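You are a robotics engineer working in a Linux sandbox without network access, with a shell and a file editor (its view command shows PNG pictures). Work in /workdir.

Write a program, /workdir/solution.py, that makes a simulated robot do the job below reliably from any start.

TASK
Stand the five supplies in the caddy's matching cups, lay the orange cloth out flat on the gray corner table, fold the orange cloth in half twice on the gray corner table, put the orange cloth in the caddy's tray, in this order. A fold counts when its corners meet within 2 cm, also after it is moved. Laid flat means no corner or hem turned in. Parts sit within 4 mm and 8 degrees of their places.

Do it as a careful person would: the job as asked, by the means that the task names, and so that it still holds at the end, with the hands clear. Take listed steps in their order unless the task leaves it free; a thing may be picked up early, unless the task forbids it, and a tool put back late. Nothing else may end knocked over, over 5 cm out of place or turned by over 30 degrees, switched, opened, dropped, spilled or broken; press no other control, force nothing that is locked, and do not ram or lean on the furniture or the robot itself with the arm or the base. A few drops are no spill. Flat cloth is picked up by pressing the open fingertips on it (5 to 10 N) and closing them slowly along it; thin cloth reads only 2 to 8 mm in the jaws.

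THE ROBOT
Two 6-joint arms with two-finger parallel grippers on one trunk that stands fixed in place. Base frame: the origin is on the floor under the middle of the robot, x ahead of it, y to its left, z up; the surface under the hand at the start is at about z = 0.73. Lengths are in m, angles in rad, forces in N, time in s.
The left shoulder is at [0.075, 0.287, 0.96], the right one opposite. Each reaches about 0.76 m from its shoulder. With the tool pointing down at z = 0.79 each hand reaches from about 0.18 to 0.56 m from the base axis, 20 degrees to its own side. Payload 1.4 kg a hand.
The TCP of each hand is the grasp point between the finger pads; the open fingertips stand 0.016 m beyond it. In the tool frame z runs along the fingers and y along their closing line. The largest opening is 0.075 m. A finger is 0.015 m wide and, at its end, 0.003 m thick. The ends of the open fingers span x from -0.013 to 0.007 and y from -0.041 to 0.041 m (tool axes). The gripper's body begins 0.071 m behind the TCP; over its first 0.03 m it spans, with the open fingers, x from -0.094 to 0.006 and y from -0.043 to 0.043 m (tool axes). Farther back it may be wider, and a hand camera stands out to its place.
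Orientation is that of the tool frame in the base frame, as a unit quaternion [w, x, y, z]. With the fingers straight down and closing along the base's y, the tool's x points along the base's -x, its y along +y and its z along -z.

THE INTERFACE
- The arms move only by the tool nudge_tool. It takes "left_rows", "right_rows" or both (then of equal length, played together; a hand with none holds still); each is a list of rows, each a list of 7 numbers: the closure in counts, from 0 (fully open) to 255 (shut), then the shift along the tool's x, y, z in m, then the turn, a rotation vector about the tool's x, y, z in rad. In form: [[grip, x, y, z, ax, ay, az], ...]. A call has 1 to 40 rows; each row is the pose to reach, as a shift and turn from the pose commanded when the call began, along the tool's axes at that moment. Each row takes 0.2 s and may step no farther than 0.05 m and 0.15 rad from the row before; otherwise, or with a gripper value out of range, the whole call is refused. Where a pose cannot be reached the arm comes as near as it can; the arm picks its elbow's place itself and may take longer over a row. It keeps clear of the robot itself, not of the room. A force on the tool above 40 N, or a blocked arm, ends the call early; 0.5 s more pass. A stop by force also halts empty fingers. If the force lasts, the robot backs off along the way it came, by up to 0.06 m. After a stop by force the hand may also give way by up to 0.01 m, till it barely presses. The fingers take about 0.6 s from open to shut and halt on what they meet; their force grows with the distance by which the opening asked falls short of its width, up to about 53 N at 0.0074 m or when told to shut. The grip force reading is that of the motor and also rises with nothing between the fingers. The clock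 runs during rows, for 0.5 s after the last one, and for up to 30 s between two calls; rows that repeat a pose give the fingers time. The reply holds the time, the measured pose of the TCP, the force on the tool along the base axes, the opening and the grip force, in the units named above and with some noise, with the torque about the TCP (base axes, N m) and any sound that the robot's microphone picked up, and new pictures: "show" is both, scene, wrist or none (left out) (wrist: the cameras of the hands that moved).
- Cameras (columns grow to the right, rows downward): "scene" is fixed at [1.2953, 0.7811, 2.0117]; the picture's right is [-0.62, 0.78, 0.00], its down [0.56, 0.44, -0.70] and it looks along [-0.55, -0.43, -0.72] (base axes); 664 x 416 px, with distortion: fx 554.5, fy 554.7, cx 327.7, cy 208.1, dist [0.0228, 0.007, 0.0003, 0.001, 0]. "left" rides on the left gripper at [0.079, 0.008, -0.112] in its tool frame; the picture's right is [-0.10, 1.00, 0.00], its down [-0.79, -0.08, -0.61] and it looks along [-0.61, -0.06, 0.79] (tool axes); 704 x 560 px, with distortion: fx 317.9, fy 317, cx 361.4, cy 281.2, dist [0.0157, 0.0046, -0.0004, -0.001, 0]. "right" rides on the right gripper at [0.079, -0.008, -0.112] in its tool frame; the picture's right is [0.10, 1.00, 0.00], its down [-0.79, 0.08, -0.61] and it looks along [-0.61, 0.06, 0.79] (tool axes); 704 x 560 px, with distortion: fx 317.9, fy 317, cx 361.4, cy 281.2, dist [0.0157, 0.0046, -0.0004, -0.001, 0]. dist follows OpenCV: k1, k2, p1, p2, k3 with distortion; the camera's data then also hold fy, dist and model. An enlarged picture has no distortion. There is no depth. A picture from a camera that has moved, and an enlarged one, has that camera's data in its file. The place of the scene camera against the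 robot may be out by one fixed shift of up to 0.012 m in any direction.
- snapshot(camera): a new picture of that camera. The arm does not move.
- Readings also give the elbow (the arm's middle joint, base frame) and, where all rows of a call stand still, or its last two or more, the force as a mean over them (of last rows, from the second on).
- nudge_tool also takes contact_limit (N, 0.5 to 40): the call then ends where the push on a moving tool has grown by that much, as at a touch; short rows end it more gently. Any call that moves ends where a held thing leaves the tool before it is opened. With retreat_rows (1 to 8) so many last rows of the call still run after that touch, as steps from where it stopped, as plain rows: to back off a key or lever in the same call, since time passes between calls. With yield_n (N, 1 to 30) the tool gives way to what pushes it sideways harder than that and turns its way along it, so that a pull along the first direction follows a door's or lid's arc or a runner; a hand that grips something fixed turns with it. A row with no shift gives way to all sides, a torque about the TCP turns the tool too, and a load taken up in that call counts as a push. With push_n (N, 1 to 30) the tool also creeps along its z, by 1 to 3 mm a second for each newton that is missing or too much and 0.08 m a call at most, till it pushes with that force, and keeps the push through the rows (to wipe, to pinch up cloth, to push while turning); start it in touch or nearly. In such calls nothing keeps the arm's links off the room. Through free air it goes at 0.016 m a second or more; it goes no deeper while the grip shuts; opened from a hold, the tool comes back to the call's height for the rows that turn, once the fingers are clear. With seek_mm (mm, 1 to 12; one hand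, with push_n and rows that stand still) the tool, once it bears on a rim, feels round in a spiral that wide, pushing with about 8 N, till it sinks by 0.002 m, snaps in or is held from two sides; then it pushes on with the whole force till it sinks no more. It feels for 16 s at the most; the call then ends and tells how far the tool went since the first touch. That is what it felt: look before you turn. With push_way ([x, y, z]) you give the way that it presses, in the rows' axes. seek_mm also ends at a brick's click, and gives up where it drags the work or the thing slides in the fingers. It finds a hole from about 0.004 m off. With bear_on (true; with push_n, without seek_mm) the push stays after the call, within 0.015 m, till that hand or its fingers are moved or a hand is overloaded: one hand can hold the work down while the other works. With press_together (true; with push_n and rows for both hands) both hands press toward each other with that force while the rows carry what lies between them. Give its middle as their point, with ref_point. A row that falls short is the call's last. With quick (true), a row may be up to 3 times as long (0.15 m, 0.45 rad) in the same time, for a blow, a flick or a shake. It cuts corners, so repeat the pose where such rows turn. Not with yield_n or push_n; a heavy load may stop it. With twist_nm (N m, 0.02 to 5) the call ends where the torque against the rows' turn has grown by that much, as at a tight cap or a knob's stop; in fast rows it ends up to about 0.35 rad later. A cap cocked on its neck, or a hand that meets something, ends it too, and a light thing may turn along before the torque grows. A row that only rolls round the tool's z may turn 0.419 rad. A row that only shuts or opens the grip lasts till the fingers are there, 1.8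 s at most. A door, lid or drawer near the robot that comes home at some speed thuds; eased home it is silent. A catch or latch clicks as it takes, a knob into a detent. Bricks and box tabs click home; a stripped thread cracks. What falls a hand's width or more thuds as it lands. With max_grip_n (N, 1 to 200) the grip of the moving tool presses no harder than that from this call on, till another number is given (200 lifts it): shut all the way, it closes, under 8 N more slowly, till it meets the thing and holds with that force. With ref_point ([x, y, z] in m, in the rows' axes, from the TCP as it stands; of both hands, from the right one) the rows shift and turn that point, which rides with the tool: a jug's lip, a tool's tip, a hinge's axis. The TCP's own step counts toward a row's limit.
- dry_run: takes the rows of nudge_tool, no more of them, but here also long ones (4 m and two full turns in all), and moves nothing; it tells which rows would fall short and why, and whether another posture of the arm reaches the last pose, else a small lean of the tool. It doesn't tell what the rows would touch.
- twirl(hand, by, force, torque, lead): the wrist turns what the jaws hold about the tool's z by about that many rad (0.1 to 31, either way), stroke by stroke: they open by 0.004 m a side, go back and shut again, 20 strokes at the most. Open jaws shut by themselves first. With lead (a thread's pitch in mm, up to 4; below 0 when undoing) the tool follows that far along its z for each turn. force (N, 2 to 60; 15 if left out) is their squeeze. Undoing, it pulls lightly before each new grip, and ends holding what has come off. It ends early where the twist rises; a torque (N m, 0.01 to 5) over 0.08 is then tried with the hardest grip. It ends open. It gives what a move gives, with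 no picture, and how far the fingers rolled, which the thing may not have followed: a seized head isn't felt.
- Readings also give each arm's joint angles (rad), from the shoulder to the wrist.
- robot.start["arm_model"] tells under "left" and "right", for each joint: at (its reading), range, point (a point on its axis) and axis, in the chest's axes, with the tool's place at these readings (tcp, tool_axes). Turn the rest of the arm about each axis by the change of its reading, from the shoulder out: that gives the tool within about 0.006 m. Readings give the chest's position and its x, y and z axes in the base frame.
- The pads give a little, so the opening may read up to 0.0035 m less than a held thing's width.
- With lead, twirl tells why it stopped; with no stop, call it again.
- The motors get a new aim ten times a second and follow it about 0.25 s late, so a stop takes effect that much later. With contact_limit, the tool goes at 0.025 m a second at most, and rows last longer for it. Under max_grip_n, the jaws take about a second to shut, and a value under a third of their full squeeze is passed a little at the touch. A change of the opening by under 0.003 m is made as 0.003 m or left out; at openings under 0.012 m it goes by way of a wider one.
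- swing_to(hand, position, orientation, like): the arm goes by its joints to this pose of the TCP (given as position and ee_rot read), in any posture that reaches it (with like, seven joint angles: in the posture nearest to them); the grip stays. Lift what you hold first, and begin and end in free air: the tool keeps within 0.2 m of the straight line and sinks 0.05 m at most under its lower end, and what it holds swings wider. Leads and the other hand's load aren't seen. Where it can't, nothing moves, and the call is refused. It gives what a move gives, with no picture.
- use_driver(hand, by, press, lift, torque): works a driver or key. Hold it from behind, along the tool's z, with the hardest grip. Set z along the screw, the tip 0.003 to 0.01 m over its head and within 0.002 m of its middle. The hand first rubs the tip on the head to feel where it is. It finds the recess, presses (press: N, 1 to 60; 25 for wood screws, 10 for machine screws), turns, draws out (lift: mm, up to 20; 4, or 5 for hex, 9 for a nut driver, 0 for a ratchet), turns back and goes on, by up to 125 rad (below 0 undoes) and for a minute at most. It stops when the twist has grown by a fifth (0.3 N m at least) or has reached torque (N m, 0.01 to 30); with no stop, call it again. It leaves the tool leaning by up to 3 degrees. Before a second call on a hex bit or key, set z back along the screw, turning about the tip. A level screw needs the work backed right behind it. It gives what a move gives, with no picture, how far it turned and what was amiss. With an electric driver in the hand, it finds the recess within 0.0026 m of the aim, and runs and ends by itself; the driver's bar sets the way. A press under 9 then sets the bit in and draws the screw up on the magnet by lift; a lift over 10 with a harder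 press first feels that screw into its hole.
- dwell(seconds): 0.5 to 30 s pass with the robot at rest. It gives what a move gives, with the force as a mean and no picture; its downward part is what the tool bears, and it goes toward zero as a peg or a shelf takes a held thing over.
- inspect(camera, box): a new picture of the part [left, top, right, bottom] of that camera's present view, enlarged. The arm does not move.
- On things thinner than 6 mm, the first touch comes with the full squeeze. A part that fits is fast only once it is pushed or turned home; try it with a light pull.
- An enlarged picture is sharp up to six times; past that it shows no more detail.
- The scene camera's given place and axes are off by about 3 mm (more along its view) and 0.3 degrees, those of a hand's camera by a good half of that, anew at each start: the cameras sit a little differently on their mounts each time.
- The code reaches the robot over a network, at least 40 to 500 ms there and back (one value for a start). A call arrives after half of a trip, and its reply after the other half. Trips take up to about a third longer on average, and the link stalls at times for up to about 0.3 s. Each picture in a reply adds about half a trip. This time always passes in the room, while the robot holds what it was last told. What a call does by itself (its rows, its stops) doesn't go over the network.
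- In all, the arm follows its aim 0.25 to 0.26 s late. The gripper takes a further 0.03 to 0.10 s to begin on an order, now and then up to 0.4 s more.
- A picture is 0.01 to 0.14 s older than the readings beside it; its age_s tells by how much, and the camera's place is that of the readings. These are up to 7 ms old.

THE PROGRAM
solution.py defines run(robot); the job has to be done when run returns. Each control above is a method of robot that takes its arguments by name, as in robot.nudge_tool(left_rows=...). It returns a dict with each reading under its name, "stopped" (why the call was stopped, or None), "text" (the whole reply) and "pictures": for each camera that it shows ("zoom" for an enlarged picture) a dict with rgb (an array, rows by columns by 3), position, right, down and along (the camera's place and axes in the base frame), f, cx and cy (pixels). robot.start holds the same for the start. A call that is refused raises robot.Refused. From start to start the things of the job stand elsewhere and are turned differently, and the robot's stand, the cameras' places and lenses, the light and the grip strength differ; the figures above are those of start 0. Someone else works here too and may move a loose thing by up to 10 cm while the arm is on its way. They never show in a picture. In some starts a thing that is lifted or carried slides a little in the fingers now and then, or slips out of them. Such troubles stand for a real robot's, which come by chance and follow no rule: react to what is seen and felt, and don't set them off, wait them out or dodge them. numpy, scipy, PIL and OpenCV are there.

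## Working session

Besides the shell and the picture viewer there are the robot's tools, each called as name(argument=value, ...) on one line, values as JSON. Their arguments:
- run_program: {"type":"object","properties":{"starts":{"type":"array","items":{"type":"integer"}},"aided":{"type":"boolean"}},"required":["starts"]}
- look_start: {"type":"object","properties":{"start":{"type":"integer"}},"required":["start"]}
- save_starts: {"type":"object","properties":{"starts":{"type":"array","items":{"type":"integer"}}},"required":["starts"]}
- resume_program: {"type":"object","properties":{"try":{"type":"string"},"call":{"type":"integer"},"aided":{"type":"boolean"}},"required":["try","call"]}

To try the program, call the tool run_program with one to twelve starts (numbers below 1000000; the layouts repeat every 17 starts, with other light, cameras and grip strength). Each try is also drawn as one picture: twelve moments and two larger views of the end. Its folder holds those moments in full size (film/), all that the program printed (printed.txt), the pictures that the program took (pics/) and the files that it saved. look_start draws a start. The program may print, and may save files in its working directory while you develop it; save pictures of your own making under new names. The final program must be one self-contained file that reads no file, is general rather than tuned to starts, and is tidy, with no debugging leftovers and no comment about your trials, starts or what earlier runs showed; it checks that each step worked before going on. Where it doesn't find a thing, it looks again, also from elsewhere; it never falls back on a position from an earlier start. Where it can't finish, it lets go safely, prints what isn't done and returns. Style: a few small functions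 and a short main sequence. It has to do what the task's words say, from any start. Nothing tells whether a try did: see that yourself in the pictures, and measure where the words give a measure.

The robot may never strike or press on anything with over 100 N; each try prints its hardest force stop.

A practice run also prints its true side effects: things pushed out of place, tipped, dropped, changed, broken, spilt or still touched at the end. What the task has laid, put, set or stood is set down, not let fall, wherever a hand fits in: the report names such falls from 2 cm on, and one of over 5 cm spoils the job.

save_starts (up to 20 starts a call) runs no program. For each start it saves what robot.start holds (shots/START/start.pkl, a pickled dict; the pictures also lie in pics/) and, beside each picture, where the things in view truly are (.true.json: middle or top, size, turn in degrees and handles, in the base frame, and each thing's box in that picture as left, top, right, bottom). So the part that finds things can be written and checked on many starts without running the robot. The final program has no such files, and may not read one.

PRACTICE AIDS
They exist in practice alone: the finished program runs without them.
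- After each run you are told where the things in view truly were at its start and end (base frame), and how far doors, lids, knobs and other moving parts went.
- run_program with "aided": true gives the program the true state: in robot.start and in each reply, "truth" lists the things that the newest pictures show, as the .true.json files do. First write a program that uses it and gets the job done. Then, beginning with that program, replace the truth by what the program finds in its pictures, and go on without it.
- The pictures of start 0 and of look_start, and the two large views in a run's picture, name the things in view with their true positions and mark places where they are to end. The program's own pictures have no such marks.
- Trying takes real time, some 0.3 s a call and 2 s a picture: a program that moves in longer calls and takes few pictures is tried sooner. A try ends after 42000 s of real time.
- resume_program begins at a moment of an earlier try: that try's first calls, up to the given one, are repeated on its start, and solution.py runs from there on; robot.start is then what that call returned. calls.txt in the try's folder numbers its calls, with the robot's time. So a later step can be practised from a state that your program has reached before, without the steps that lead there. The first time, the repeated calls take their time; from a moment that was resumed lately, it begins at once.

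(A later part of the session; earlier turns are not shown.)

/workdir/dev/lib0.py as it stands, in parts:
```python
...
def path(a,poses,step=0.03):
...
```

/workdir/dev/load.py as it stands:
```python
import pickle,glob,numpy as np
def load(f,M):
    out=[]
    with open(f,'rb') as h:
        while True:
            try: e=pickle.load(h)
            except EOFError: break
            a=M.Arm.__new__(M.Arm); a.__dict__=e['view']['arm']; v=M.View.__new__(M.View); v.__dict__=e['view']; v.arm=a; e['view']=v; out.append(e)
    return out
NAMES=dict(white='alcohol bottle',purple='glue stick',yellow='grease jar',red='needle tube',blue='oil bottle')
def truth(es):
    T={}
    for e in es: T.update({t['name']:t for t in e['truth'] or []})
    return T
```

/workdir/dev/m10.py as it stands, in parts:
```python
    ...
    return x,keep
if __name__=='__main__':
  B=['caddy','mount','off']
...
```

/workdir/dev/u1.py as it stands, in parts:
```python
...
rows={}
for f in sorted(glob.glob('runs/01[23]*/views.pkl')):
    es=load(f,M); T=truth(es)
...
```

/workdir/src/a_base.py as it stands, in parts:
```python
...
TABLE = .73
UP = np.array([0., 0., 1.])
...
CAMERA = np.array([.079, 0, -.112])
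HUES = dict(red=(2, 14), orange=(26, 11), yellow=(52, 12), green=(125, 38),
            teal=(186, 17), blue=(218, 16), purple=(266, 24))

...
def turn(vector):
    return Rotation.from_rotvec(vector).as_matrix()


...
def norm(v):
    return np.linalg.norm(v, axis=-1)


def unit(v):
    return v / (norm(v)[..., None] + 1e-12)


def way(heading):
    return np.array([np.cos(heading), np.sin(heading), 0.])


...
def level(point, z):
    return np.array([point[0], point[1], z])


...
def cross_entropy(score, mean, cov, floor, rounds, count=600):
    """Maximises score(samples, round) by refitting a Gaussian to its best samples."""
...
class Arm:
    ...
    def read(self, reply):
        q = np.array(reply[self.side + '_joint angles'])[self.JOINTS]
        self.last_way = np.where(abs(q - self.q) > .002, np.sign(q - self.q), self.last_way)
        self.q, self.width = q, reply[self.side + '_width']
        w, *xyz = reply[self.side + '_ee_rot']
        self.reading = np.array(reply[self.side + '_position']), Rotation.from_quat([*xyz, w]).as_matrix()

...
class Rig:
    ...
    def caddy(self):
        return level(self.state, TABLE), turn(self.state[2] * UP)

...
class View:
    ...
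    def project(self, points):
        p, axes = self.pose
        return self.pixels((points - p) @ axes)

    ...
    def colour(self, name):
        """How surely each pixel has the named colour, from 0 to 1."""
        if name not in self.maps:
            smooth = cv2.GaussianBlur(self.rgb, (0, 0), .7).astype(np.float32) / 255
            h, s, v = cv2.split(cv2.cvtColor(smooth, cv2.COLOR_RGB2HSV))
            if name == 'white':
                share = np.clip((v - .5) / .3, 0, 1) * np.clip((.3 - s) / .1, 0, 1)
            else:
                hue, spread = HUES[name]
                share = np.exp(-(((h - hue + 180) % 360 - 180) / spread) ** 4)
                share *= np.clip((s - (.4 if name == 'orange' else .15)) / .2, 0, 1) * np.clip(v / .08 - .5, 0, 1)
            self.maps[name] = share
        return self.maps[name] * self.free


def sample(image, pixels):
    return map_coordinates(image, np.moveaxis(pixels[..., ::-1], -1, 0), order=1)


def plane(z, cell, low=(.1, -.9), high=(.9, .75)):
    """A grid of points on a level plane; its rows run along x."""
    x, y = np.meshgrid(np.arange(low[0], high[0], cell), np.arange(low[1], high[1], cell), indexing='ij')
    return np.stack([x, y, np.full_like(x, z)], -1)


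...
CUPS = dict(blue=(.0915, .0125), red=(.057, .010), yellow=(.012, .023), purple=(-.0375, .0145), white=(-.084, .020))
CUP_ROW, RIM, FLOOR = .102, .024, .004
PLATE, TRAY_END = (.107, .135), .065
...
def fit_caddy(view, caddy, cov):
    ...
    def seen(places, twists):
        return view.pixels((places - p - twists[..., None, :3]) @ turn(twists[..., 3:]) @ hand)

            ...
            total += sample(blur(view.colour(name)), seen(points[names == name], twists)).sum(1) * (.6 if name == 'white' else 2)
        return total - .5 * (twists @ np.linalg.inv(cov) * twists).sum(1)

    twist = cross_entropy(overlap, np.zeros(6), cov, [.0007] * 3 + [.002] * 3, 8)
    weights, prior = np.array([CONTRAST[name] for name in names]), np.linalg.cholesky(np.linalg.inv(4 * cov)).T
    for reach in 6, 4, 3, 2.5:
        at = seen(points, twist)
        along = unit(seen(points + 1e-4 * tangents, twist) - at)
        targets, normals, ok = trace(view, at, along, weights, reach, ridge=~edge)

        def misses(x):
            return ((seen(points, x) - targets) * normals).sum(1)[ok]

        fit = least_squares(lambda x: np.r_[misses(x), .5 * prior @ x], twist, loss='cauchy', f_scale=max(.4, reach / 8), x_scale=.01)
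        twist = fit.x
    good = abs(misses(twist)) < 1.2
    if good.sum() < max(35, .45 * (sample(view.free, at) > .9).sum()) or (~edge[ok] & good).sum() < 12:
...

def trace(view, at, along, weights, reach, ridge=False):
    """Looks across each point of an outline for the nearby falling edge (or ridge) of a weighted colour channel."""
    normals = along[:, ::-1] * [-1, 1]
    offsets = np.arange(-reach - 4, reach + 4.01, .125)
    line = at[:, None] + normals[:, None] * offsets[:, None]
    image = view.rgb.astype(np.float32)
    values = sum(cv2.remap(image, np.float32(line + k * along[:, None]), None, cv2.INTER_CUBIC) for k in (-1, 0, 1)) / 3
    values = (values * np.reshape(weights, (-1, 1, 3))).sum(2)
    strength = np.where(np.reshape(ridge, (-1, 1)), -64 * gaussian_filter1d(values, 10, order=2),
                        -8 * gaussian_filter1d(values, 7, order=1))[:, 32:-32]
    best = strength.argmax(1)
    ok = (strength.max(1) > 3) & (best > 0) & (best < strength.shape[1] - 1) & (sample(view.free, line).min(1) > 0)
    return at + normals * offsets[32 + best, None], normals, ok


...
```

View /workdir/dev/s1.png

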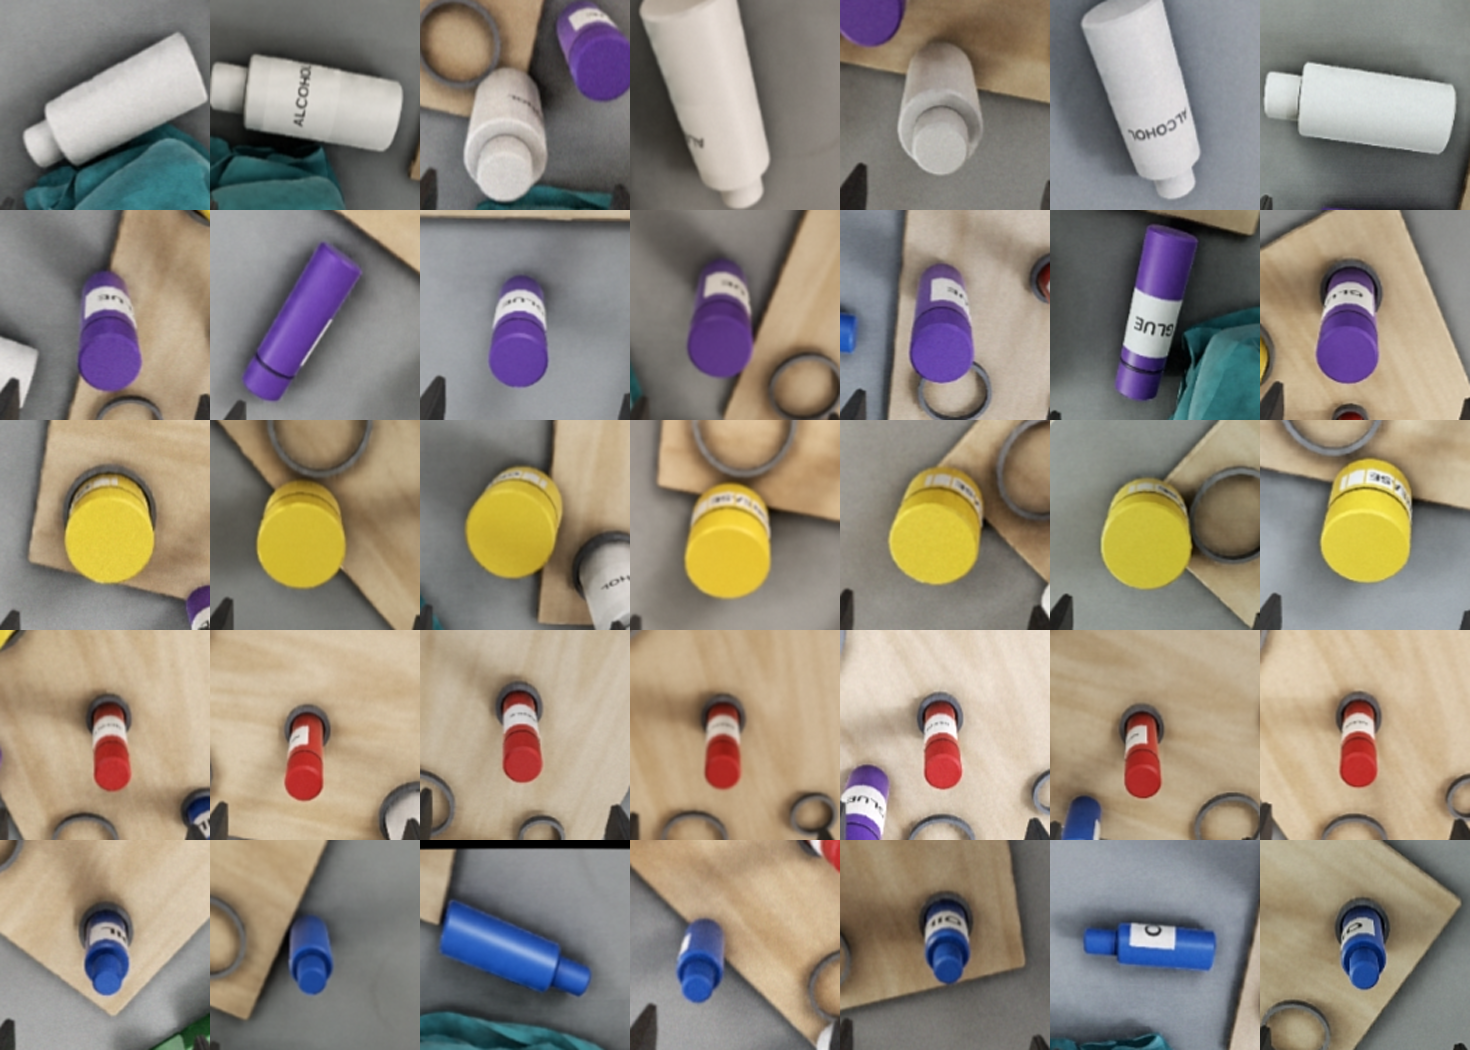

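```bash
cd /workdir
cat > src/b_find.py <<'E'


# ---------------------------------------------------------------- finding the supplies

class Supply:
    """A round body with a cap. Its place is six numbers: its middle, then its axis toward the cap."""

    def __init__(self, name, colour, length, radius, seam, cap_radius, grip):
        self.name, self.colour, self.radius, self.half = name, colour, radius, length / 2
        self.seam, self.grip = seam - self.half, grip - self.half
        self.sections = ([(-self.half, self.half, radius)] if cap_radius == radius else
                         [(-self.half, self.seam, radius), (self.seam, self.half, cap_radius)])
        self.place, self.done = None, False

    def resting(self, point, heading=None, z=TABLE + .003):
        """Its place when it stands at the point, or lies there with its cap toward `heading`."""
        return np.r_[level(point, z + self.half), UP] if heading is None else np.r_[level(point, z + self.radius), way(heading)]

    def in_cup(self, caddy):
        return self.resting(caddy[0] + caddy[1] @ [CUPS[self.colour][0], CUP_ROW, 0], z=TABLE + FLOOR)

    def surface(self, place):
        """Points about 2 mm apart that cover it."""
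        rings = [(h, r) for low, high, radius in self.sections for h in np.linspace(low, high, 40)
                 for r in (np.arange(radius, 0, -.002) if h == high else [radius])]
        h, r = np.transpose(rings)[..., None, None]
        out = np.array([way(angle) for angle in np.arange(0, 2 * np.pi, .1)])
        return place[:3] + (h * UP + r * out).reshape(-1, 3) @ upright_to(place[3:]).T

    def outline(self, places, eye):
        """For each place, the silhouette of each section as a loop of points."""
        middle, axis = places[:, None, :3], unit(places[:, None, 3:])
        along = ((eye - middle) * axis).sum(2, keepdims=True)
        near = eye - middle - along * axis
        arc, side, loops = np.linspace(-.9, .9, 9)[:, None], np.linspace(.07, .93, 7)[:, None], []
        for low, high, radius in self.sections:
            edge = np.arccos(np.minimum(radius / norm(near), 1))[..., None]
            end = lambda faces_eye: np.where(faces_eye, np.pi - (np.pi - edge) * arc, edge * arc)
            angle = np.concatenate([end(along < low), edge + 0 * side, end(along > high)[:, ::-1], 0 * side - edge], 1)
            height = low + (high - low) * np.r_[0 * arc, side, 0 * arc + 1, side[::-1]]
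            loops.append(middle + height * axis + radius * (np.cos(angle) * unit(near) + np.sin(angle) * np.cross(axis, unit(near))))
        return np.stack(loops, 1)

    def match(self, view, places, blur):
        """How well the view's colours and edges bear out each place: up to 1, and 0 where nothing can be seen."""
        layers = view.layers(self.colour, blur)
        loops = view.project(self.outline(places, view.eye))
        along = np.roll(loops, -1, 2) - np.roll(loops, 1, 2)
        out = unit(along)[..., ::-1] * [-1, 1] * blur
        core = (loops + loops.mean(2, keepdims=True)) / 2
        inner, outer, core, free = (cv2.remap(image, np.float32(at).reshape(len(places), -1, 2), None, cv2.INTER_LINEAR) for image, at in
                                    ((layers, loops - out), (layers, loops + out), (layers, core), (view.free, loops)))
        step = norm(inner[..., :3] - outer[..., :3])
        value = .45 * step / (step + 25) + .5 * (inner[..., 3] - outer[..., 3]) + .3 * core[..., 3] - .25
        weight = norm(along).reshape(len(places), -1)
        return 2 * (value * weight * free).sum(1) / weight.sum(1)

    def fit(self, views, place, cov, blurs):
        """The place near the given one that fits the views best, and its match in each."""
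        prior = np.linalg.inv(cov)

        def score(places, step):
            off = places - place
            return sum(self.match(view, places, blurs[step]) for view in views) - .004 * (off @ prior * off).sum(1)

        found = cross_entropy(score, place, cov, [.0002] * 3 + [.003] * 3, len(blurs), 400)
        found[3:] = unit(found[3:])
        return found, np.array([self.match(view, found[None], 1.5)[0] for view in views])

    def seam_depth(self, view, place):
        """How dark a line shows where the cap's seam would be."""
        near = unit(np.cross(place[3:], np.cross(view.eye - place[:3], place[3:])))
        ring = self.radius * turn(np.linspace(-.7, .7, 9)[:, None] * place[3:]) @ near
        pixels = view.project(place[:3] + ring + (self.seam + np.arange(-.006, .006, .0005))[:, None, None] * place[3:])
        bright = (sample(np.float32(view.rgb.max(2)), pixels) * sample(view.free, pixels)).mean(1)
        return (np.minimum(bright[:-10], bright[10:]) - bright[5:-5]).max()

    def find(self, views, caddy):
        """Searches the views for it, standing or lying. Tells whether it was found."""
        cell = .005
        grid = plane(TABLE + .018, cell)
        x, y, _ = np.moveaxis((grid - caddy[0]) @ caddy[1], -1, 0)
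        votes, count = 0, .7
        for view in views:
            pixels = view.project(grid)
            votes, count = votes + sample(view.layers(self.colour, 1.5)[..., 3], pixels), count + sample(view.free, pixels)
        votes = np.float32(votes / count * ((abs(x) > PLATE[0] + .01) | (abs(y - CUP_ROW) > .035)))
        peaks = cv2.GaussianBlur(votes, (0, 0), .7 * self.radius / cell) - cv2.GaussianBlur(votes, (0, 0), 3 * self.radius / cell)
        results = []
        for _ in range(6 if self.colour == 'white' else 2):
            peak = grid.reshape(-1, 3)[peaks.argmax()]
            peaks[norm(grid - peak) < .04] = 0
            around = peak + plane(0, .006, (-.024, -.024), (.025, .025)).reshape(-1, 3)
            for headings in [None], np.arange(0, np.pi, .26):
                places = np.array([self.resting(point, heading) for point in around for heading in headings])
                scores = sum(self.match(view, places, 3) for view in views)
                results.append((scores.max(), places[scores.argmax()]))
        cov = np.diag([.005, .005, .004, .1, .1, .1]) ** 2
        fits = [self.fit(views, place, cov, (3, 3, 2, 2, 1.5, 1.5)) for _, place in sorted(results, key=lambda r: -r[0])[:2]]
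        place, scores = max(fits, key=lambda fit: fit[1].sum())
        if place[5] < .6:
            ends = [self.fit(views, place * [1, 1, 1, sign, sign, sign], cov, (2, 2, 1.5, 1.5, 1.5)) for sign in (1, -1)]
            place, scores = max(ends, key=lambda fit: fit[1].sum() if len(self.sections) > 1 else
                                sum(self.seam_depth(view, fit[0]) for view in views))
        self.scores = scores
        self.place = place if np.sort(scores)[-2:].sum() > .4 else None
        return self.place is not None


def upright_to(axis):
    """The smallest turn that takes the vertical to the axis."""
    return turn(unit(np.cross(UP, axis)) * np.arccos(np.clip(unit(axis)[2], -1, 1)))


def new_supplies():
    return [Supply('oil bottle', 'blue', .070, .0105, .050, .00625, .043),
            Supply('grease jar', 'yellow', .045, .021, .030, .021, .040),
            Supply('needle tube', 'red', .075, .008, .055, .008, .062),
            Supply('alcohol bottle', 'white', .095, .018, .079, .0115, .068),
            Supply('glue stick', 'purple', .085, .0125, .0665, .0125, .072)]
E
python3 - <<'E'
s=open('src/a_base.py').read()
s=s.replace('''            if name == 'white':
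                share = np.clip((v - .5) / .3, 0, 1) * np.clip((.3 - s) / .1, 0, 1)
            else:
                hue, spread = HUES[name]
                share = np.exp(-(((h - hue + 180) % 360 - 180) / spread) ** 4)
                share *= np.clip((s - (.4 if name == 'orange' else .15)) / .2, 0, 1) * np.clip(v / .08 - .5, 0, 1)
            self.maps[name] = share
        return self.maps[name] * self.free
''','''            if name == 'white':
                pale = v * (1 - 1.5 * s)
                share = np.clip(2.5 * pale / np.median(pale[(s < .25) & (v > .25)]) - 2.6, 0, 1)
            else:
                hue, spread, saturation = HUES[name]
                share = np.exp(-(((h - hue + 180) % 360 - 180) / spread) ** 4)
                share *= np.clip((s - saturation) / .2, 0, 1) * np.clip(v / .08 - .5, 0, 1)
            self.maps[name] = share
        return self.maps[name] * self.free

    def layers(self, name, blur):
        """Red, green, blue and the named colour's share, blurred."""
        if (name, blur) not in self.maps:
            self.maps[name, blur] = cv2.GaussianBlur(np.float32(np.dstack([self.rgb, self.colour(name)])), (0, 0), .8 * blur)
        return self.maps[name, blur]
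''')
s=s.replace('''HUES = dict(red=(2, 14), orange=(26, 11), yellow=(52, 12), green=(125, 38),
            teal=(186, 17), blue=(218, 16), purple=(266, 24))''','''HUES = dict(red=(2, 14, .3), orange=(26, 11, .4), yellow=(52, 12, .4), green=(125, 38, .15),  # hue, spread, least saturation
            teal=(186, 17, .2), blue=(218, 16, .3), purple=(266, 24, .25))''')
open('src/a_base.py','w').write(s)
E
cat > dev/mk.sh <<'E'
#!/bin/bash
cd /workdir; cat src/[a-z]_*.py > dev/prog.py
E
chmod +x dev/mk.sh; dev/mk.sh
cat > dev/u2.py <<'E'
import sys,time; sys.path[:0]=['dev']
import prog as M; from prog import *; from load import *
np.set_printoptions(suppress=True,precision=2,linewidth=200)
for f in sorted(glob.glob('runs/01[23]*/views.pkl')):
    es=load(f,M); T=truth(es); views=[e['view'] for e in es if e['tag']=='survey']; c=es[0]['caddy']; caddy=(level(c,TABLE),turn(c[2]*UP))
    t0=time.time(); o=[]
    for s in new_supplies():
        ok=s.find(views,caddy); t=T[s.name]
        if not ok: o.append(f'{s.colour} NONE {s.scores}'); continue
        ax=way(np.radians(t['yaw']-90)) if t['tilt']>45 else UP
        o.append(f"{s.colour[0]}{((s.place[:3]-t['centre'])*1e3).round().astype(int)} a{np.degrees(np.arccos(min(1,s.place[3:]@ax))):.0f}/{t['tilt']} s{s.scores.min():.2f},{np.sort(s.scores)[-2:].sum():.2f}")
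        for v in views: v.maps={}
    print(f.split('/')[1][9:],len(views),*o,'%.0fs'%(time.time()-t0),sep=' | ')
E
python3 dev/u2.py
```

```text
0 | 4 | b[ 6  3 -3] a2/0 s0.00,1.58 | y[2 1 2] a2/0 s0.00,2.60 | r[3 1 2] a1/0 s0.44,2.12 | w[3 0 1] a5/90 s0.85,1.97 | p[3 1 2] a2/0 s0.85,1.94 | 3s
10 | 4 | b[ 1 -8 -2] a1/0 s1.05,2.23 | y[-2 -8  0] a3/0 s0.20,2.68 | r[ 0 -7 -2] a1/0 s0.80,2.28 | w[ 0 -9 -3] a176/90 s0.32,2.28 | p[ -5 -15   1] a12/0 s0.00,2.10 | 3s
11 | 4 | b[-1 -7  6] a3/0 s0.56,1.83 | y[-2 -5  5] a7/10 s0.98,2.24 | r[-2 -5  7] a1/0 s0.00,2.35 | w[-1 -4  7] a2/0 s0.70,1.86 | p[-3 -7  6] a3/90 s0.00,2.40 | 3s
13 | 4 | b[ 0 -4  1] a2/90 s0.16,2.46 | y[-1 -4  0] a3/0 s1.11,2.60 | r[-2 -3  1] a1/0 s1.04,2.35 | w[-1 -4  3] a1/0 s0.06,2.06 | p[-1 -4  0] a2/0 s0.47,2.05 | 3s
14 | 4 | b[ -5 -16   3] a3/0 s0.65,2.23 | y[ -7 -18  -3] a8/10 s0.00,2.40 | r[ -4 -15   1] a1/0 s0.00,2.34 | w[ -3 -16   5] a2/0 s0.35,2.19 | p[ -3 -17   0] a2/0 s0.84,2.31 | 3s
15 | 4 | b[ 0 -9  1] a4/0 s0.00,1.57 | y[-2 -7  2] a10/11 s0.45,2.56 | r[-1 -7  0] a1/0 s0.85,2.15 | w[-1 -8  2] a177/90 s0.70,2.13 | p[-2 -8  2] a2/0 s0.80,1.84 | 3s
2 | 4 | b[-3  1  1] a2/0 s0.81,1.78 | y[-3  0  2] a5/11 s0.00,2.09 | r[-2  1  3] a1/0 s0.98,2.14 | w[-3  1  5] a1/0 s0.53,1.96 | p[-2  0  2] a3/0 s0.95,2.29 | 3s
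3 | 4 | b[ 0 -5  4] a2/90 s0.75,2.16 | y[ 0 -5  1] a7/10 s0.00,2.81 | r[ 0 -2  4] a1/0 s0.38,2.37 | w[ 0 -2  3] a177/90 s0.62,1.96 | p[ 0 -3  4] a2/0 s0.86,1.95 | 3s
4 | 4 | b[ 0 -2 -1] a1/0 s0.56,1.85 | y[ 0 -4  1] a1/0 s0.00,2.71 | r[ 0 -3  0] a1/0 s0.97,2.36 | w[ 0 -4  1] a1/90 s1.05,2.41 | p[ 0 -3  1] a179/90 s0.66,1.72 | 3s
5 | 4 | b[ -1 -10   4] a3/0 s0.81,1.94 | y[ -2 -10   5] a4/0 s0.00,2.59 | r[  0 -10   2] a2/0 s0.66,2.14 | w[  3 -14   0] a175/90 s0.00,1.82 | p[ 0 -9  0] a1/0 s0.00,1.93 | 3s
6 | 4 | b[-1  4  3] a1/0 s0.80,1.66 | y[ 0  3 -1] a13/15 s0.65,2.66 | r[0 4 2] a1/0 s0.99,2.27 | w[1 5 2] a3/90 s0.55,1.89 | p[0 2 0] a3/0 s0.00,2.61 | 3s
8 | 4 | b[ -1 -11   3] a1/90 s0.44,2.17 | y[ -3 -11   0] a4/0 s0.00,2.35 | r[-1 -9  2] a3/0 s0.15,2.32 | w[-2 -7  8] a2/0 s0.22,1.93 | p[ 0 -7  2] a1/0 s0.00,2.11 | 3s
9 | 4 | b[ 3 -5  0] a1/0 s0.77,2.12 | y[ 1 -4 -2] a10/13 s0.47,2.66 | r[ 2 -4  0] a1/0 s0.87,2.18 | w[ 1 -5  3] a176/90 s0.30,1.82 | p[ 0 -5 -2] a2/0 s0.00,2.64 | 3s
```

```bash
cd /workdir; cat > dev/u3.py <<'E'
import sys,time; sys.path[:0]=['dev']
import prog as M; from prog import *; from load import *
np.set_printoptions(suppress=True,precision=2,linewidth=200)
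def crop(v,s,place,S=200):
    L=v.project(s.outline(place[None],v.eye))[0]; u=L.reshape(-1,2).mean(0); w=max(70,int(np.ptp(L.reshape(-1,2),axis=0).max()*1.3)); k=S/w
    im=cv2.resize(cv2.getRectSubPix(v.rgb,(w,w),tuple(map(float,u))),(S,S),interpolation=cv2.INTER_CUBIC)
    for p in L.reshape(-1,2): cv2.circle(im,tuple(((p-u)*k*16+(S-1)*8).round().astype(int)),14,(255,0,255),-1,cv2.LINE_AA,4)
    return im
if __name__=='__main__':
  ims=[]
  for f in sorted(glob.glob('runs/01[23]*/views.pkl')):
    es=load(f,M); T=truth(es); views=[e['view'] for e in es if e['tag']=='survey']; c=es[0]['caddy']; caddy=(level(c,TABLE),turn(c[2]*UP)); o=[]
    for s in new_supplies():
        for e in es:
            if e['tag']==s.colour:
                s.find(views,caddy); v=e['view']; a=s.place[3:]
                cov=np.diag([.006,.006,.003,.03,.03,.03])**2
                p,sc=s.fit([v],s.place,cov,(4,3,3,2,2,1.5,1.5,1.5))
                o.append(f'{s.colour[0]}{((p-s.place)[:3]*1e3).round().astype(int)} a{np.degrees(norm(p[3:]-a)):.0f} s{sc[0]:.2f}')
                if a[2]<.97 or s.colour=='white': ims.append(crop(v,s,p))
    print(f.split('/')[1][9:],*o,sep=' | ')
  ims+=[ims[0]*0]*(-len(ims)%7)
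  cv2.imwrite('dev/s1.png',np.vstack([np.hstack(ims[i:i+7]) for i in range(0,len(ims),7)])[...,::-1])
E
python3 dev/u3.py
```

```text
0 | b[ 2  6 -3] a7 s1.08 | y[0 0 1] a1 s1.35 | r[ 0  1 -1] a1 s1.11 | w[ 1  2 -2] a3 s1.06 | p[ 7  4 -4] a8 s1.22
10 | b[0 1 0] a0 s1.09 | y[0 1 3] a1 s1.43 | w[ 1  5 -1] a3 s1.17
11 | y[-2  1  1] a2 s1.37 | r[ 0 -1 -2] a1 s1.30 | p[-1 -4 -2] a1 s1.38
13 | b[-2  2  5] a2 s1.19 | r[ 1  1 -1] a1 s1.13 | p[-1 -1  0] a1 s1.10
14 | b[ 1 -5 -2] a6 s1.06 | w[-3 -1 -5] a1 s1.13
15 | y[ 0 -2  0] a1 s1.36 | r[ 3  0 -2] a1 s1.08 | w[ 4  0 -4] a1 s0.95 | p[10  3 -1] a11 s1.35
2 | b[ 7 -2 -5] a5 s1.02 | y[0 0 1] a3 s1.39 | w[ 0 -2 -3] a1 s0.86
3 | b[-2  1  4] a0 s1.05 | r[ 1  0 -2] a0 s1.16 | w[ 2  0 -4] a1 s0.86 | p[ 5  1 -3] a6 s1.27
4 | b[ 4 -4 -4] a6 s1.09 | y[ 0 -1  0] a0 s1.29 | w[ 2  2 -2] a3 s1.23 | p[-1  1  1] a1 s0.79
5 | r[-4  1  0] a0 s1.27 | w[-3  3 -6] a3 s1.13 | p[-1  2 -2] a1 s1.15
6 | b[ 3  2 -4] a7 s1.08 | y[ 1 -1 -1] a1 s1.45 | w[ 3 -2 -6] a0 s0.71
8 | b[-3  1  1] a1 s1.19 | w[-2 -3 -9] a1 s1.17
9 | y[0 0 3] a1 s1.46 | r[-1  0 -1] a1 s1.16 | w[ 0  0 -7] a2 s0.86
```

View /workdir/dev/s1.png

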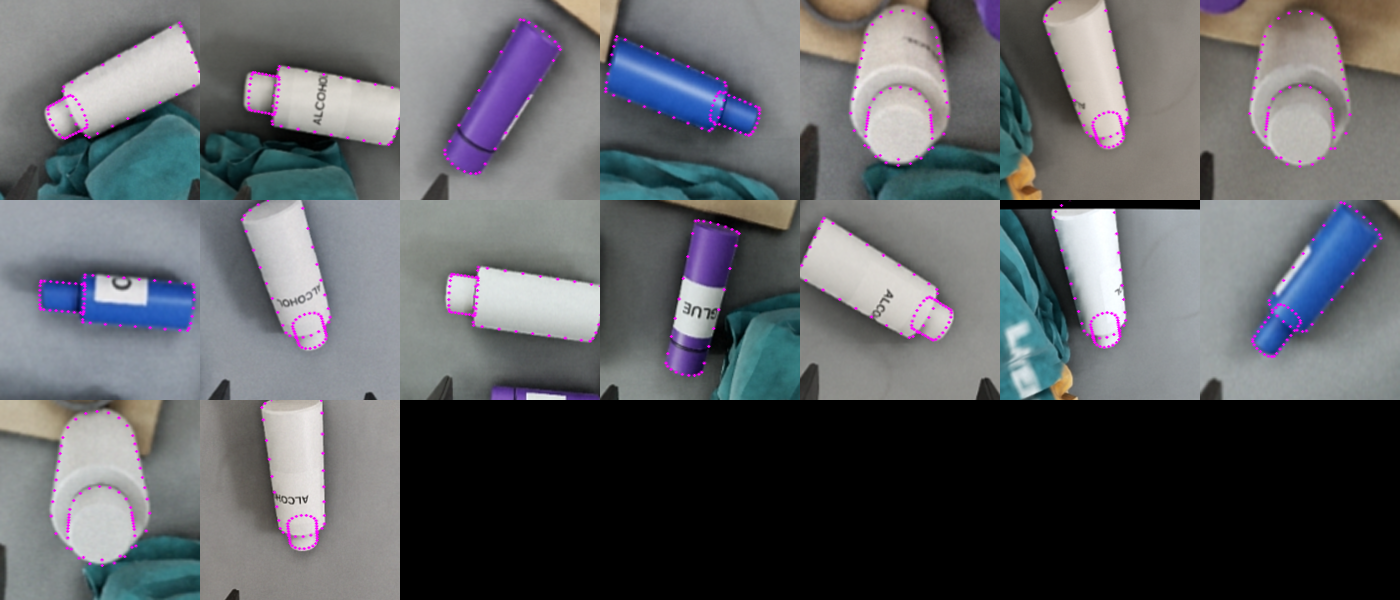

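```bash
cd /workdir; python3 - <<'E'
s=open('src/a_base.py').read()
s=s.replace('''def trace(view, at, along, weights, reach, ridge=False):
    """Looks across each point of an outline for the nearby falling edge (or ridge) of a weighted colour channel."""''','''def trace(view, at, along, reach, weights=None, ridge=False):
    """Looks across each point of an outline for any edge nearby, or for a falling edge or a ridge of weighted colours."""''')
s=s.replace('''    values = (values * np.reshape(weights, (-1, 1, 3))).sum(2)
    strength = np.where(np.reshape(ridge, (-1, 1)), -64 * gaussian_filter1d(values, 10, order=2),
                        -8 * gaussian_filter1d(values, 7, order=1))[:, 32:-32]
''','''    slope, bend = 8 * gaussian_filter1d(values, 7, 1, 1), 64 * gaussian_filter1d(values, 10, 1, 2)
    strength = norm(slope) if weights is None else -(np.where(ridge[:, None, None], bend, slope) * weights[:, None]).sum(2)
    strength = strength[:, 32:-32]
''')
s=s.replace("trace(view, at, along, weights, reach, ridge=~edge)","trace(view, at, along, reach, weights, ~edge)").replace("weights=None, ridge=False","weights=None, ridge=None")
open('src/a_base.py','w').write(s)
s=open('src/b_find.py').read()
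s=s.replace('''        found = cross_entropy(score, place, cov, [.0002] * 3 + [.003] * 3, len(blurs), 400)
        found[3:] = unit(found[3:])
''','''        found = cross_entropy(score, place, cov, [.0002] * 3 + [.003] * 3, len(blurs), 400)
        root, loops = np.linalg.cholesky(prior).T, lambda view, x: view.project(self.outline(x[None], view.eye))[0]
        for reach in 4, 3, 2:
            edges = [trace(view, at.reshape(-1, 2), unit(np.roll(at, -1, 1) - np.roll(at, 1, 1)).reshape(-1, 2), reach)
                     for view in views for at in [loops(view, found)]]

            def misses(x):
                off = [((loops(view, x).reshape(-1, 2) - at) * normals).sum(1)[ok] for view, (at, normals, ok) in zip(views, edges)]
                return np.r_[np.concatenate([np.sign(d) * np.sqrt(np.log1p((4 * d / reach) ** 2)) for d in off]), root @ (x - place)]

            found = least_squares(misses, found, x_scale=np.sqrt(np.diag(cov)), max_nfev=8).x
        found[3:] = unit(found[3:])
''')
open('src/b_find.py','w').write(s)
E
dev/mk.sh; python3 dev/u3.py
cat > dev/u4.py <<'E'
import sys,time; sys.path[:0]=['dev']
import prog as M; from prog import *; from load import *
np.set_printoptions(suppress=True,precision=2,linewidth=200)
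res={}
for f in sorted(glob.glob('runs/01[23]*/views.pkl')):
    es=load(f,M); T=truth(es); views=[e['view'] for e in es if e['tag']=='survey']; c=es[0]['caddy']; caddy=(level(c,TABLE),turn(c[2]*UP)); o=[]
    for s in new_supplies():
        for e in es:
            if e['tag']==s.colour and (T[s.name]['tilt']>45 or s.colour=='white'):
                s.find(views,caddy); v=e['view']
                cov=np.diag([.006,.006,.003,.03,.03,.03])**2
                p,sc=s.fit([v],s.place,cov,(4,3,3,2,2,1.5,1.5,1.5)); S0=np.array(s.sections)
                at=v.project(s.outline(p[None],v.eye))[0]; t,n,ok=trace(v,at.reshape(-1,2),unit(np.roll(at,-1,1)-np.roll(at,1,1)).reshape(-1,2),3)
                def m(x):
                    S=S0.copy(); S[0,2]+=x[6]
                    if len(S)>1: S[0,1]+=x[7]; S[1,0]+=x[7]; S[1,2]+=x[8]
                    s.sections=S
                    return np.r_[((v.project(s.outline(x[None,:6],v.eye))[0].reshape(-1,2)-t)*n).sum(1)[ok],(x[:6]-p)*[10,10,10,20,20,20],x[6:]*10]
                r=least_squares(m,np.r_[p,0,0,0],loss='cauchy',f_scale=.5,x_scale=.01); s.sections=S0
                print(s.colour,T[s.name]['tilt'],'dr,dshoulder,dcap',r.x[6:]*1e3,'dz',((r.x[2]-T[s.name]['centre'][2])*1e3).round(1),((s.place[2]-T[s.name]['centre'][2])*1e3).round(1),np.median(abs(r.fun[:-9])).round(2))
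E
python3 dev/u4.py | sort
```

```text
0 | b[-1  2  2] a5 s0.91 | y[ 0 -1  0] a2 s1.32 | r[ 0  1 -1] a1 s1.10 | w[0 0 1] a1 s1.01 | p[ 6  4 -1] a9 s1.19
10 | b[-1  4  7] a1 s1.05 | y[0 1 2] a1 s1.42 | w[0 4 1] a2 s1.19
11 | y[-2  0  2] a2 s1.37 | r[-1 -2 -1] a0 s1.29 | p[-1 -4  0] a1 s1.33
13 | b[-1  1  3] a3 s1.17 | r[0 0 1] a1 s1.12 | p[-1  0  2] a0 s1.08
14 | b[-3  0  5] a3 s0.93 | w[-3  1 -2] a1 s1.05
15 | y[ 0 -1  0] a1 s1.35 | r[ 2  0 -2] a1 s1.08 | w[-2  2  3] a2 s0.85 | p[8 3 2] a10 s1.19
2 | b[ 2 -1  3] a4 s0.88 | y[0 0 1] a3 s1.19 | w[ 0 -1  0] a1 s0.82
3 | b[-2  1  1] a1 s1.00 | r[ 1  0 -1] a0 s1.15 | w[1 1 0] a1 s0.82 | p[2 1 1] a5 s1.13
4 | b[0 1 3] a1 s0.94 | y[0 0 2] a1 s1.24 | w[1 0 1] a1 s1.18 | p[-2  2  1] a1 s0.79
5 | r[-3  2  1] a0 s1.26 | w[-3  6  1] a0 s1.06 | p[0 1 3] a6 s1.13
6 | b[ 1  1 -1] a5 s0.94 | y[1 0 1] a1 s1.41 | w[-6  0  2] a3 s0.70
8 | b[-3  2  1] a2 s1.20 | w[-2 -2 -8] a1 s1.10
9 | y[-1  0  4] a1 s1.46 | r[-1  0  1] a1 s1.16 | w[ 1  0 -3] a0 s0.83
blue 90 dr,dshoulder,dcap [0.02 1.72 0.09] dz 3.9 5.0 0.18
blue 90 dr,dshoulder,dcap [0.12 0.04 0.33] dz 3.3 3.0 0.19
blue 90 dr,dshoulder,dcap [0.19 1.02 0.25] dz 1.1 0.1 0.24
purple 90 dr,dshoulder,dcap [0.18 0.   0.  ] dz 6.6 7.3 0.15
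purple 90 dr,dshoulder,dcap [0.25 0.   0.  ] dz 1.5 0.9 0.15
white 0 dr,dshoulder,dcap [ 0.94 -2.17  0.3 ] dz -8.3 6.1 0.12
white 0 dr,dshoulder,dcap [ 1.04 -3.39  0.19] dz -4.8 1.2 0.12
white 0 dr,dshoulder,dcap [ 1.15 -3.08  0.26] dz -5.7 2.3 0.15
white 90 dr,dshoulder,dcap [ 0.05 -2.2  -0.25] dz 4.4 1.2 0.12
white 90 dr,dshoulder,dcap [ 0.06 -2.57 -0.21] dz -0.9 -2.8 0.11
white 90 dr,dshoulder,dcap [ 0.12 -2.87 -0.13] dz 2.9 2.6 0.14
white 90 dr,dshoulder,dcap [ 0.19 -1.31 -0.39] dz 4.0 2.2 0.17
white 90 dr,dshoulder,dcap [ 0.27 -1.36 -0.31] dz 1.1 -3.5 0.14
white 90 dr,dshoulder,dcap [ 0.3  -1.81 -0.14] dz 2.4 0.8 0.15
white 90 dr,dshoulder,dcap [ 0.33 -1.98 -0.39] dz 0.1 1.7 0.15
white 90 dr,dshoulder,dcap [-0.02 -3.23 -0.25] dz 1.6 4.6 0.1
```

```bash
cd /workdir; python3 - <<'E'
s=open('src/a_base.py').read()
s=s.replace('''        """Red, green, blue and the named colour's share, blurred."""
        if (name, blur) not in self.maps:
            self.maps[name, blur] = cv2.GaussianBlur(np.float32(np.dstack([self.rgb, self.colour(name)])), (0, 0), .8 * blur)
''','''        """Red, green, blue and the share of the named colour or of a white label on it, blurred."""
        if (name, blur) not in self.maps:
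            share = self.colour(name)
            share = np.maximum(share, .8 * self.colour('white') * cv2.dilate(share, np.ones((41, 41), np.uint8)))
            self.maps[name, blur] = cv2.GaussianBlur(np.float32(np.dstack([self.rgb, share])), (0, 0), .8 * blur)
''')
open('src/a_base.py','w').write(s)
s=open('src/b_find.py').read()
s=s.replace("sample(view.layers(self.colour, 1.5)[..., 3], pixels)","sample(view.colour(self.colour), pixels)")
s=s.replace(".070, .0105, .050, .00625, .043",".070, .0105, .0515, .0065, .044").replace(".075, .008, .055,",".075, .008, .056,").replace(".095, .018, .079, .0115, .068",".095, .018, .077, .0113, .067")
open('src/b_find.py','w').write(s)
E
dev/mk.sh; python3 dev/u3.py; python3 dev/u2.py | cut -c1-220
```

```text
0 | b[-1  2  2] a5 s0.93 | y[ 0 -1 -1] a2 s1.32 | r[ 0  1 -1] a1 s1.20 | w[0 2 2] a1 s1.07 | p[ 4  4 -2] a5 s1.20
10 | b[-1  3  5] a1 s1.06 | y[0 1 2] a1 s1.42 | w[-1  4  5] a4 s1.22
11 | y[-2  1  1] a2 s1.37 | r[-1 -2 -1] a0 s1.38 | p[-1 -4  0] a1 s1.32
13 | b[-1  0  2] a1 s1.17 | r[0 0 1] a1 s1.31 | p[-1  0  2] a0 s1.24
14 | b[-3 -1  3] a2 s0.96 | w[-3  2  1] a1 s1.02
15 | y[ 0 -1  0] a2 s1.35 | r[ 2  0 -2] a1 s1.26 | w[2 2 1] a0 s0.92 | p[4 3 0] a5 s1.23
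2 | b[3 0 1] a4 s0.94 | y[1 3 3] a5 s1.10 | w[ 0 -1  0] a1 s0.80
3 | b[-1  1  1] a1 s1.16 | r[ 1  0 -1] a0 s1.30 | w[ 1  1 -1] a1 s0.88 | p[2 1 1] a5 s1.14
4 | b[1 0 1] a1 s1.01 | y[0 0 2] a1 s1.24 | w[0 1 2] a2 s1.29 | p[-2  2  1] a1 s1.08
5 | r[-4  0  0] a4 s1.33 | w[-3  6  1] a0 s1.15 | p[-3  3  2] a1 s1.23
6 | b[ 2  1 -1] a6 s0.98 | y[1 0 1] a1 s1.41 | w[-4  0  1] a0 s0.68
8 | b[-2  2 -1] a1 s1.22 | w[-2 -2 -7] a1 s1.07
9 | y[-1  0  4] a1 s1.46 | r[-1  0  1] a2 s1.28 | w[ 0  0 -4] a1 s0.88
0 | 4 | b[ 6  4 -5] a0/0 s0.00,1.59 | y[2 1 3] a1/0 s0.00,2.56 | r[3 1 2] a1/0 s0.32,2.18 | w[2 0 2] a1/90 s0.91,1.95 | p[3 0 3] a1/0 s0.82,2.17 | 4s
10 | 4 | b[ 1 -8 -4] a0/0 s1.03,2.25 | y[-2 -8  0] a2/0 s0.15,2.68 | r[ 0 -7 -3] a0/0 s0.84,2.44 | w[  0 -10  -3] a179/90 s0.33,2.39 | p[ -4 -11   0] a5/0 s0.00,2.24 | 4s
11 | 4 | b[-1 -8  4] a3/0 s0.62,2.00 | y[-2 -5  3] a7/10 s0.84,2.33 | r[-2 -6  5] a1/0 s0.00,2.56 | w[-2 -4  8] a1/0 s0.72,1.74 | p[-3 -6  7] a2/90 s0.00,2.41 | 5s
13 | 4 | b[-1 -5  0] a2/90 s0.14,2.42 | y[-1 -3  0] a2/0 s1.07,2.60 | r[-2 -3  0] a0/0 s1.18,2.53 | w[-1 -4  1] a1/0 s0.07,1.91 | p[-1 -4  0] a1/0 s0.42,2.43 | 5s
14 | 4 | b[ -4 -15   1] a2/0 s0.65,2.26 | y[ -7 -18  -1] a9/10 s0.00,2.33 | r[ -5 -15   0] a2/0 s0.00,2.47 | w[ -3 -16   2] a3/0 s0.34,2.14 | p[ -3 -18   0] a2/0 s0.84,2.40 | 4s
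15 | 4 | b[-1 -9  0] a2/0 s0.00,1.62 | y[-2 -7  2] a9/11 s0.44,2.52 | r[-1 -6  0] a1/0 s0.84,2.34 | w[ -2 -10   1] a178/90 s0.65,2.13 | p[-2 -8  2] a1/0 s1.03,2.23 | 4s
2 | 4 | b[-5  2 -1] a4/0 s0.89,1.84 | y[-4 -6  2] a17/11 s0.00,2.05 | r[-2  1  2] a1/0 s1.02,2.22 | w[-2  1  3] a1/0 s0.46,1.94 | p[-3  1  3] a1/0 s0.85,2.18 | 4s
3 | 4 | b[ 1 -4  3] a3/90 s0.88,2.26 | y[ 0 -4  3] a7/10 s0.00,2.77 | r[ 0 -2  3] a1/0 s0.34,2.51 | w[ 0 -3  3] a178/90 s0.63,2.03 | p[ 0 -2  4] a1/0 s0.98,2.13 | 5s
4 | 4 | b[-1 -2 -2] a2/0 s0.67,1.93 | y[-1 -4  2] a0/0 s0.00,2.60 | r[ 0 -3  0] a0/0 s1.20,2.61 | w[ 0 -4  2] a1/90 s1.07,2.51 | p[ 1 -4  1] a179/90 s0.88,2.29 | 5s
5 | 4 | b[ -2 -10   2] a4/0 s0.72,1.91 | y[ -3 -10   7] a3/0 s0.00,2.44 | r[ 1 -9  0] a3/0 s0.43,2.23 | w[  3 -16  -3] a178/90 s0.00,2.02 | p[  0 -10   0] a1/0 s0.00,1.95 | 5s
6 | 4 | b[-1  5  1] a2/0 s0.75,1.71 | y[1 3 1] a12/15 s0.50,2.58 | r[0 4 2] a1/0 s1.03,2.54 | w[1 5 2] a1/90 s0.56,1.93 | p[0 3 1] a1/0 s0.00,2.59 | 5s
8 | 4 | b[ -1 -12   1] a2/90 s0.40,2.22 | y[ -3 -10   3] a2/0 s0.00,2.20 | r[-1 -9  1] a3/0 s0.09,2.51 | w[-2 -7  7] a2/0 s0.21,1.89 | p[ 0 -7  3] a1/0 s0.00,2.19 | 5s
9 | 4 | b[ 2 -6 -4] a1/0 s0.88,2.14 | y[ 1 -4 -2] a11/13 s0.42,2.72 | r[ 1 -4 -1] a1/0 s1.01,2.10 | w[ 0 -4  4] a178/90 s0.27,1.84 | p[ 0 -5  0] a2/0 s0.00,2.58 | 4s
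```

```bash
cd /workdir; python3 - <<'E'
import pickle,numpy as np
np.set_printoptions(suppress=True,precision=0,linewidth=200)
A=[pickle.load(open(f'runs/005_start{s}/fr.pkl','rb')) for s in (1,2)]
J=[0,1,3,4,5,6]
for k in range(len(A[0])):
    o=[]
    for fr in A:
        qc,r=fr[k]; qc=np.array(qc); qc=qc[J] if len(qc)==7 else qc; q=np.array(r['right_joint angles'])[J]; q0=np.array(fr[0][1]['right_joint angles'])[J]
        c0=np.array(fr[0][0]); c0=c0[J] if len(c0)==7 else c0
        o.append(' '.join('%4d'%x for x in np.round((q-q0)*1e3))+'  e'+' '.join('%4d'%x for x in np.round((qc-q)*1e3)))
    print('%4d'%round((qc-c0)[0]*1e3),' || '.join(o))
E
head -5 runs/013_start3/calls.txt | cut -c1-300; head -12 runs/013_start3/trace.txt | cut -c1-260
```

```text
   0    0    0    0    0    0    0  e   4    9   14   -8    7    3 ||    0    0    0    0    0    0  e   6   -2   16  -11   11    9
   4    2   -2   23   -8    2    0  e   6   15   -5    6   11    9 ||    6   -2   11   -2    6    7  e   4    4    9   -3   11    8
   8    7    9   21    7   10    8  e   5    8    1   -3    9    7 ||    9   -2   28   -3   14   11  e   5    8   -4    4    9   10
  12   14    9   25    4   21   12  e   2   12    1    6    4    9 ||   12   -4   30   -2   20   21  e   6   14   -2    9    9    6
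   8   10    9   23    4   19   12  e   2    8   -1    0    0    3 ||   11    0   27    4   20   21  e   3    6   -3   -3    3    0
   4    9   10   21    4   17   12  e  -1    3   -3   -6   -4   -3 ||   11    0   25    0   16   18  e  -1    2   -5   -5    1   -3
   0    9    9   18   -1   17   12  e  -5    0   -4   -7  -10   -9 ||    7    0   21   -9   16   13  e  -1   -2   -5   -2   -5   -4
  -4    5    9   18   -8   14    3  e  -5   -4   -8   -6  -13   -6 ||    6    0   20  -12   14   13  e  -4   -6   -8   -5   -9  -10
  -8    0    9   18  -14    7    3  e  -4   -8  -12   -6  -12  -12 ||    0    1   11  -12    7    0  e  -2  -11   -3  -11   -8   -3
 -12   -5    7   -5  -22   -4  -11  e  -3  -10    7   -4   -7   -4 ||   -1    0   11  -24    4    0  e  -5  -14   -7   -5  -11   -9
 -16   -7    9   -5  -26  -11  -16  e  -5  -16    3   -6   -6   -5 ||   -3    0    4  -28   -1  -10  e  -7  -18   -4   -7  -12   -5
 -20  -14    9   -5  -29  -18  -18  e  -2  -20   -1   -9   -5   -9 ||   -7    1   -8  -31   -7  -10  e  -7  -23    4  -10  -12  -11
 -16  -12    7   -3  -35  -16  -18  e   0  -14    1    3   -1   -3 ||   -7   -4    2  -37   -5  -10  e  -3  -14   -2    2   -8   -5
 -12   -9    7   -3  -26  -12  -16  e   1  -10    5    0    1    1 ||   -5   -6    2  -33   -5   -8  e  -1   -8    2    4   -2   -1
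  -8   -9    7    0  -21  -12  -18  e   5   -6    6    1    7    9 ||   -3   -6    4  -24   -3   -8  e   1   -4    4    1    2    5
  -4   -5    7    6  -12   -5   -7  e   5   -2    4   -2    6    4 ||   -1   -6   11  -23   -3   -3  e   3    0    1    6    8    6
   0    0    7   16  -15    2   -6  e   4    2   -2    7    5    9 ||    0   -6   14  -17    6    6  e   6    4    2    6    5    3
   4    4    7   23   -7    7    1  e   4    6   -5    5    6    8 ||    4   -4   14   -9    6    7  e   6    6    6    4   11    8
   8    5    7   25   -7    7    8  e   7   10   -3   11   12    7 ||    7   -6   20   -3   13    9  e   7   12    4    4   10   12
  12   10    9   27    4   14   15  e   6   12   -1    6   11    6 ||   11   -4   27    2   21   20  e   7   14    1    5    8    7
   4    7   10   25   -8   12   15  e   1    3   -7    6    1   -6 ||    9   -4   25   -5   20   18  e   1    6   -5    0   -3   -3
  -4    4   12    9   -5    7    5  e  -4   -7    1   -9   -6   -8 ||    4   -2   13  -10   11    7  e  -2   -4   -1   -7   -6   -4
 -12   -5   10    7  -22   -5   -7  e  -3  -13   -5   -4   -6   -8 ||   -1    0   11  -23    6   -5  e  -5  -14   -7   -6  -13   -4
   0    0   10   14  -15   -2   -6  e   4   -1    0    7    9    9 ||    2   -2   13  -16    9    7  e   4    0    3    5    2    2
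 -12   -5   12   -1  -17   -5   -7  e  -3  -15    3   -9   -6   -8 ||   -3    0    9  -21   -1   -5  e  -3  -14   -5   -8   -6   -4
   0    0   12   16  -14    0    0  e   4   -3   -2    6    7    3 ||    2   -2   11  -12    6    7  e   4    0    5    1    5    2
 -12   -5   12    7  -15   -7  -11  e  -3  -15   -5  -11   -4   -4 ||   -3   -2   11  -28   -3   -3  e  -3  -12   -7   -1   -4   -6
 -12   -5   12    7  -15   -5  -11  e  -3  -15   -5  -11   -6   -4 ||   -3   -2   11  -30   -3   -3  e  -3  -12   -7    1   -4   -6
1 1.2 s nudge_tool
2 3.8 s nudge_tool
3 5.8 s nudge_tool
4 6.6 s nudge_tool
5 10.0 s nudge_tool
1 1.2 {'left_rows': 1, 'right_rows': 1} | l [0.272 0.032 0.946] q[0.81 0.38 1.5  1.26 1.58 0.81] w0.0 F[0.7, 0.5, 0.1] | r [ 0.199 -0.516  1.023] q[-0.87  0.05  1.6   1.49  1.58 -0.86] w0.0 F[0.2, 0.5, 0.5] 
2 3.8 {'left_rows': 10, 'right_rows': 10} | l [0.276 0.421 1.02 ] q[-0.43  0.06  1.6   1.47  1.58 -0.43] w0.0 F[-3.4, -2.6, -2.2] | r [ 0.279 -0.423  1.02 ] q[-0.43  0.07  1.59  1.47  1.58 -0.43] w0.0 F[-4.0, 1.5, -3.5] 
3 5.8 {'right_rows': 7} | r [ 0.345 -0.198  0.967] q[0.34 0.11 1.74 1.1  1.56 0.01] w0.0 F[0.8, -0.7, -0.7] 
4 6.6 {'right_rows': 1, 'show': 'wrist'} | r [ 0.345 -0.198  0.966] q[0.34 0.11 1.74 1.09 1.56 0.01] w0.0 F[-2.0, -0.6, -1.2] 
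5 10.0 {'right_rows': 9} | r [ 0.315 -0.285  0.964] q[ 0.13 -0.05  1.92  1.2   1.46 -1.03] w0.0 F[2.1, 1.8, 0.1] 
6 10.8 {'right_rows': 1, 'show': 'wrist'} | r [ 0.315 -0.285  0.964] q[ 0.13 -0.05  1.92  1.2   1.46 -1.03] w0.0 F[1.1, 1.8, 0.9] 
7 15.3 {'right_rows': 17} | r [ 0.282 -0.199  0.968] q[ 0.35 -0.08  1.93  1.23  1.71  1.01] w0.0 F[2.2, -0.1, 0.4] 
8 16.1 {'right_rows': 1, 'show': 'wrist'} | r [ 0.282 -0.199  0.968] q[ 0.35 -0.08  1.93  1.23  1.71  1.01] w0.0 F[2.0, 0.2, 0.1] 
9 19.7 {'right_rows': 13} | r [ 0.269 -0.289  0.963] q[ 0.06 -0.27  2.11  1.13  1.45 -0.63] w0.0 F[0.5, 0.6, -0.2] 
10 20.5 {'right_rows': 1, 'show': 'wrist'} | r [ 0.269 -0.289  0.963] q[ 0.06 -0.27  2.11  1.13  1.45 -0.63] w0.0 F[1.1, 0.3, 0.4] 
11 25.8 {'right_rows': 21} | r [ 0.358 -0.419  1.014] q[-0.38  0.2   1.45  1.42  1.82  1.19] w0.0 F[-3.0, 1.0, -1.2] 
12 26.6 {'right_rows': 1, 'show': 'wrist'} | r [ 0.358 -0.42   1.015] q[-0.38  0.2   1.45  1.42  1.82  1.19] w0.0 F[-1.3, 1.4, -1.8] 
```

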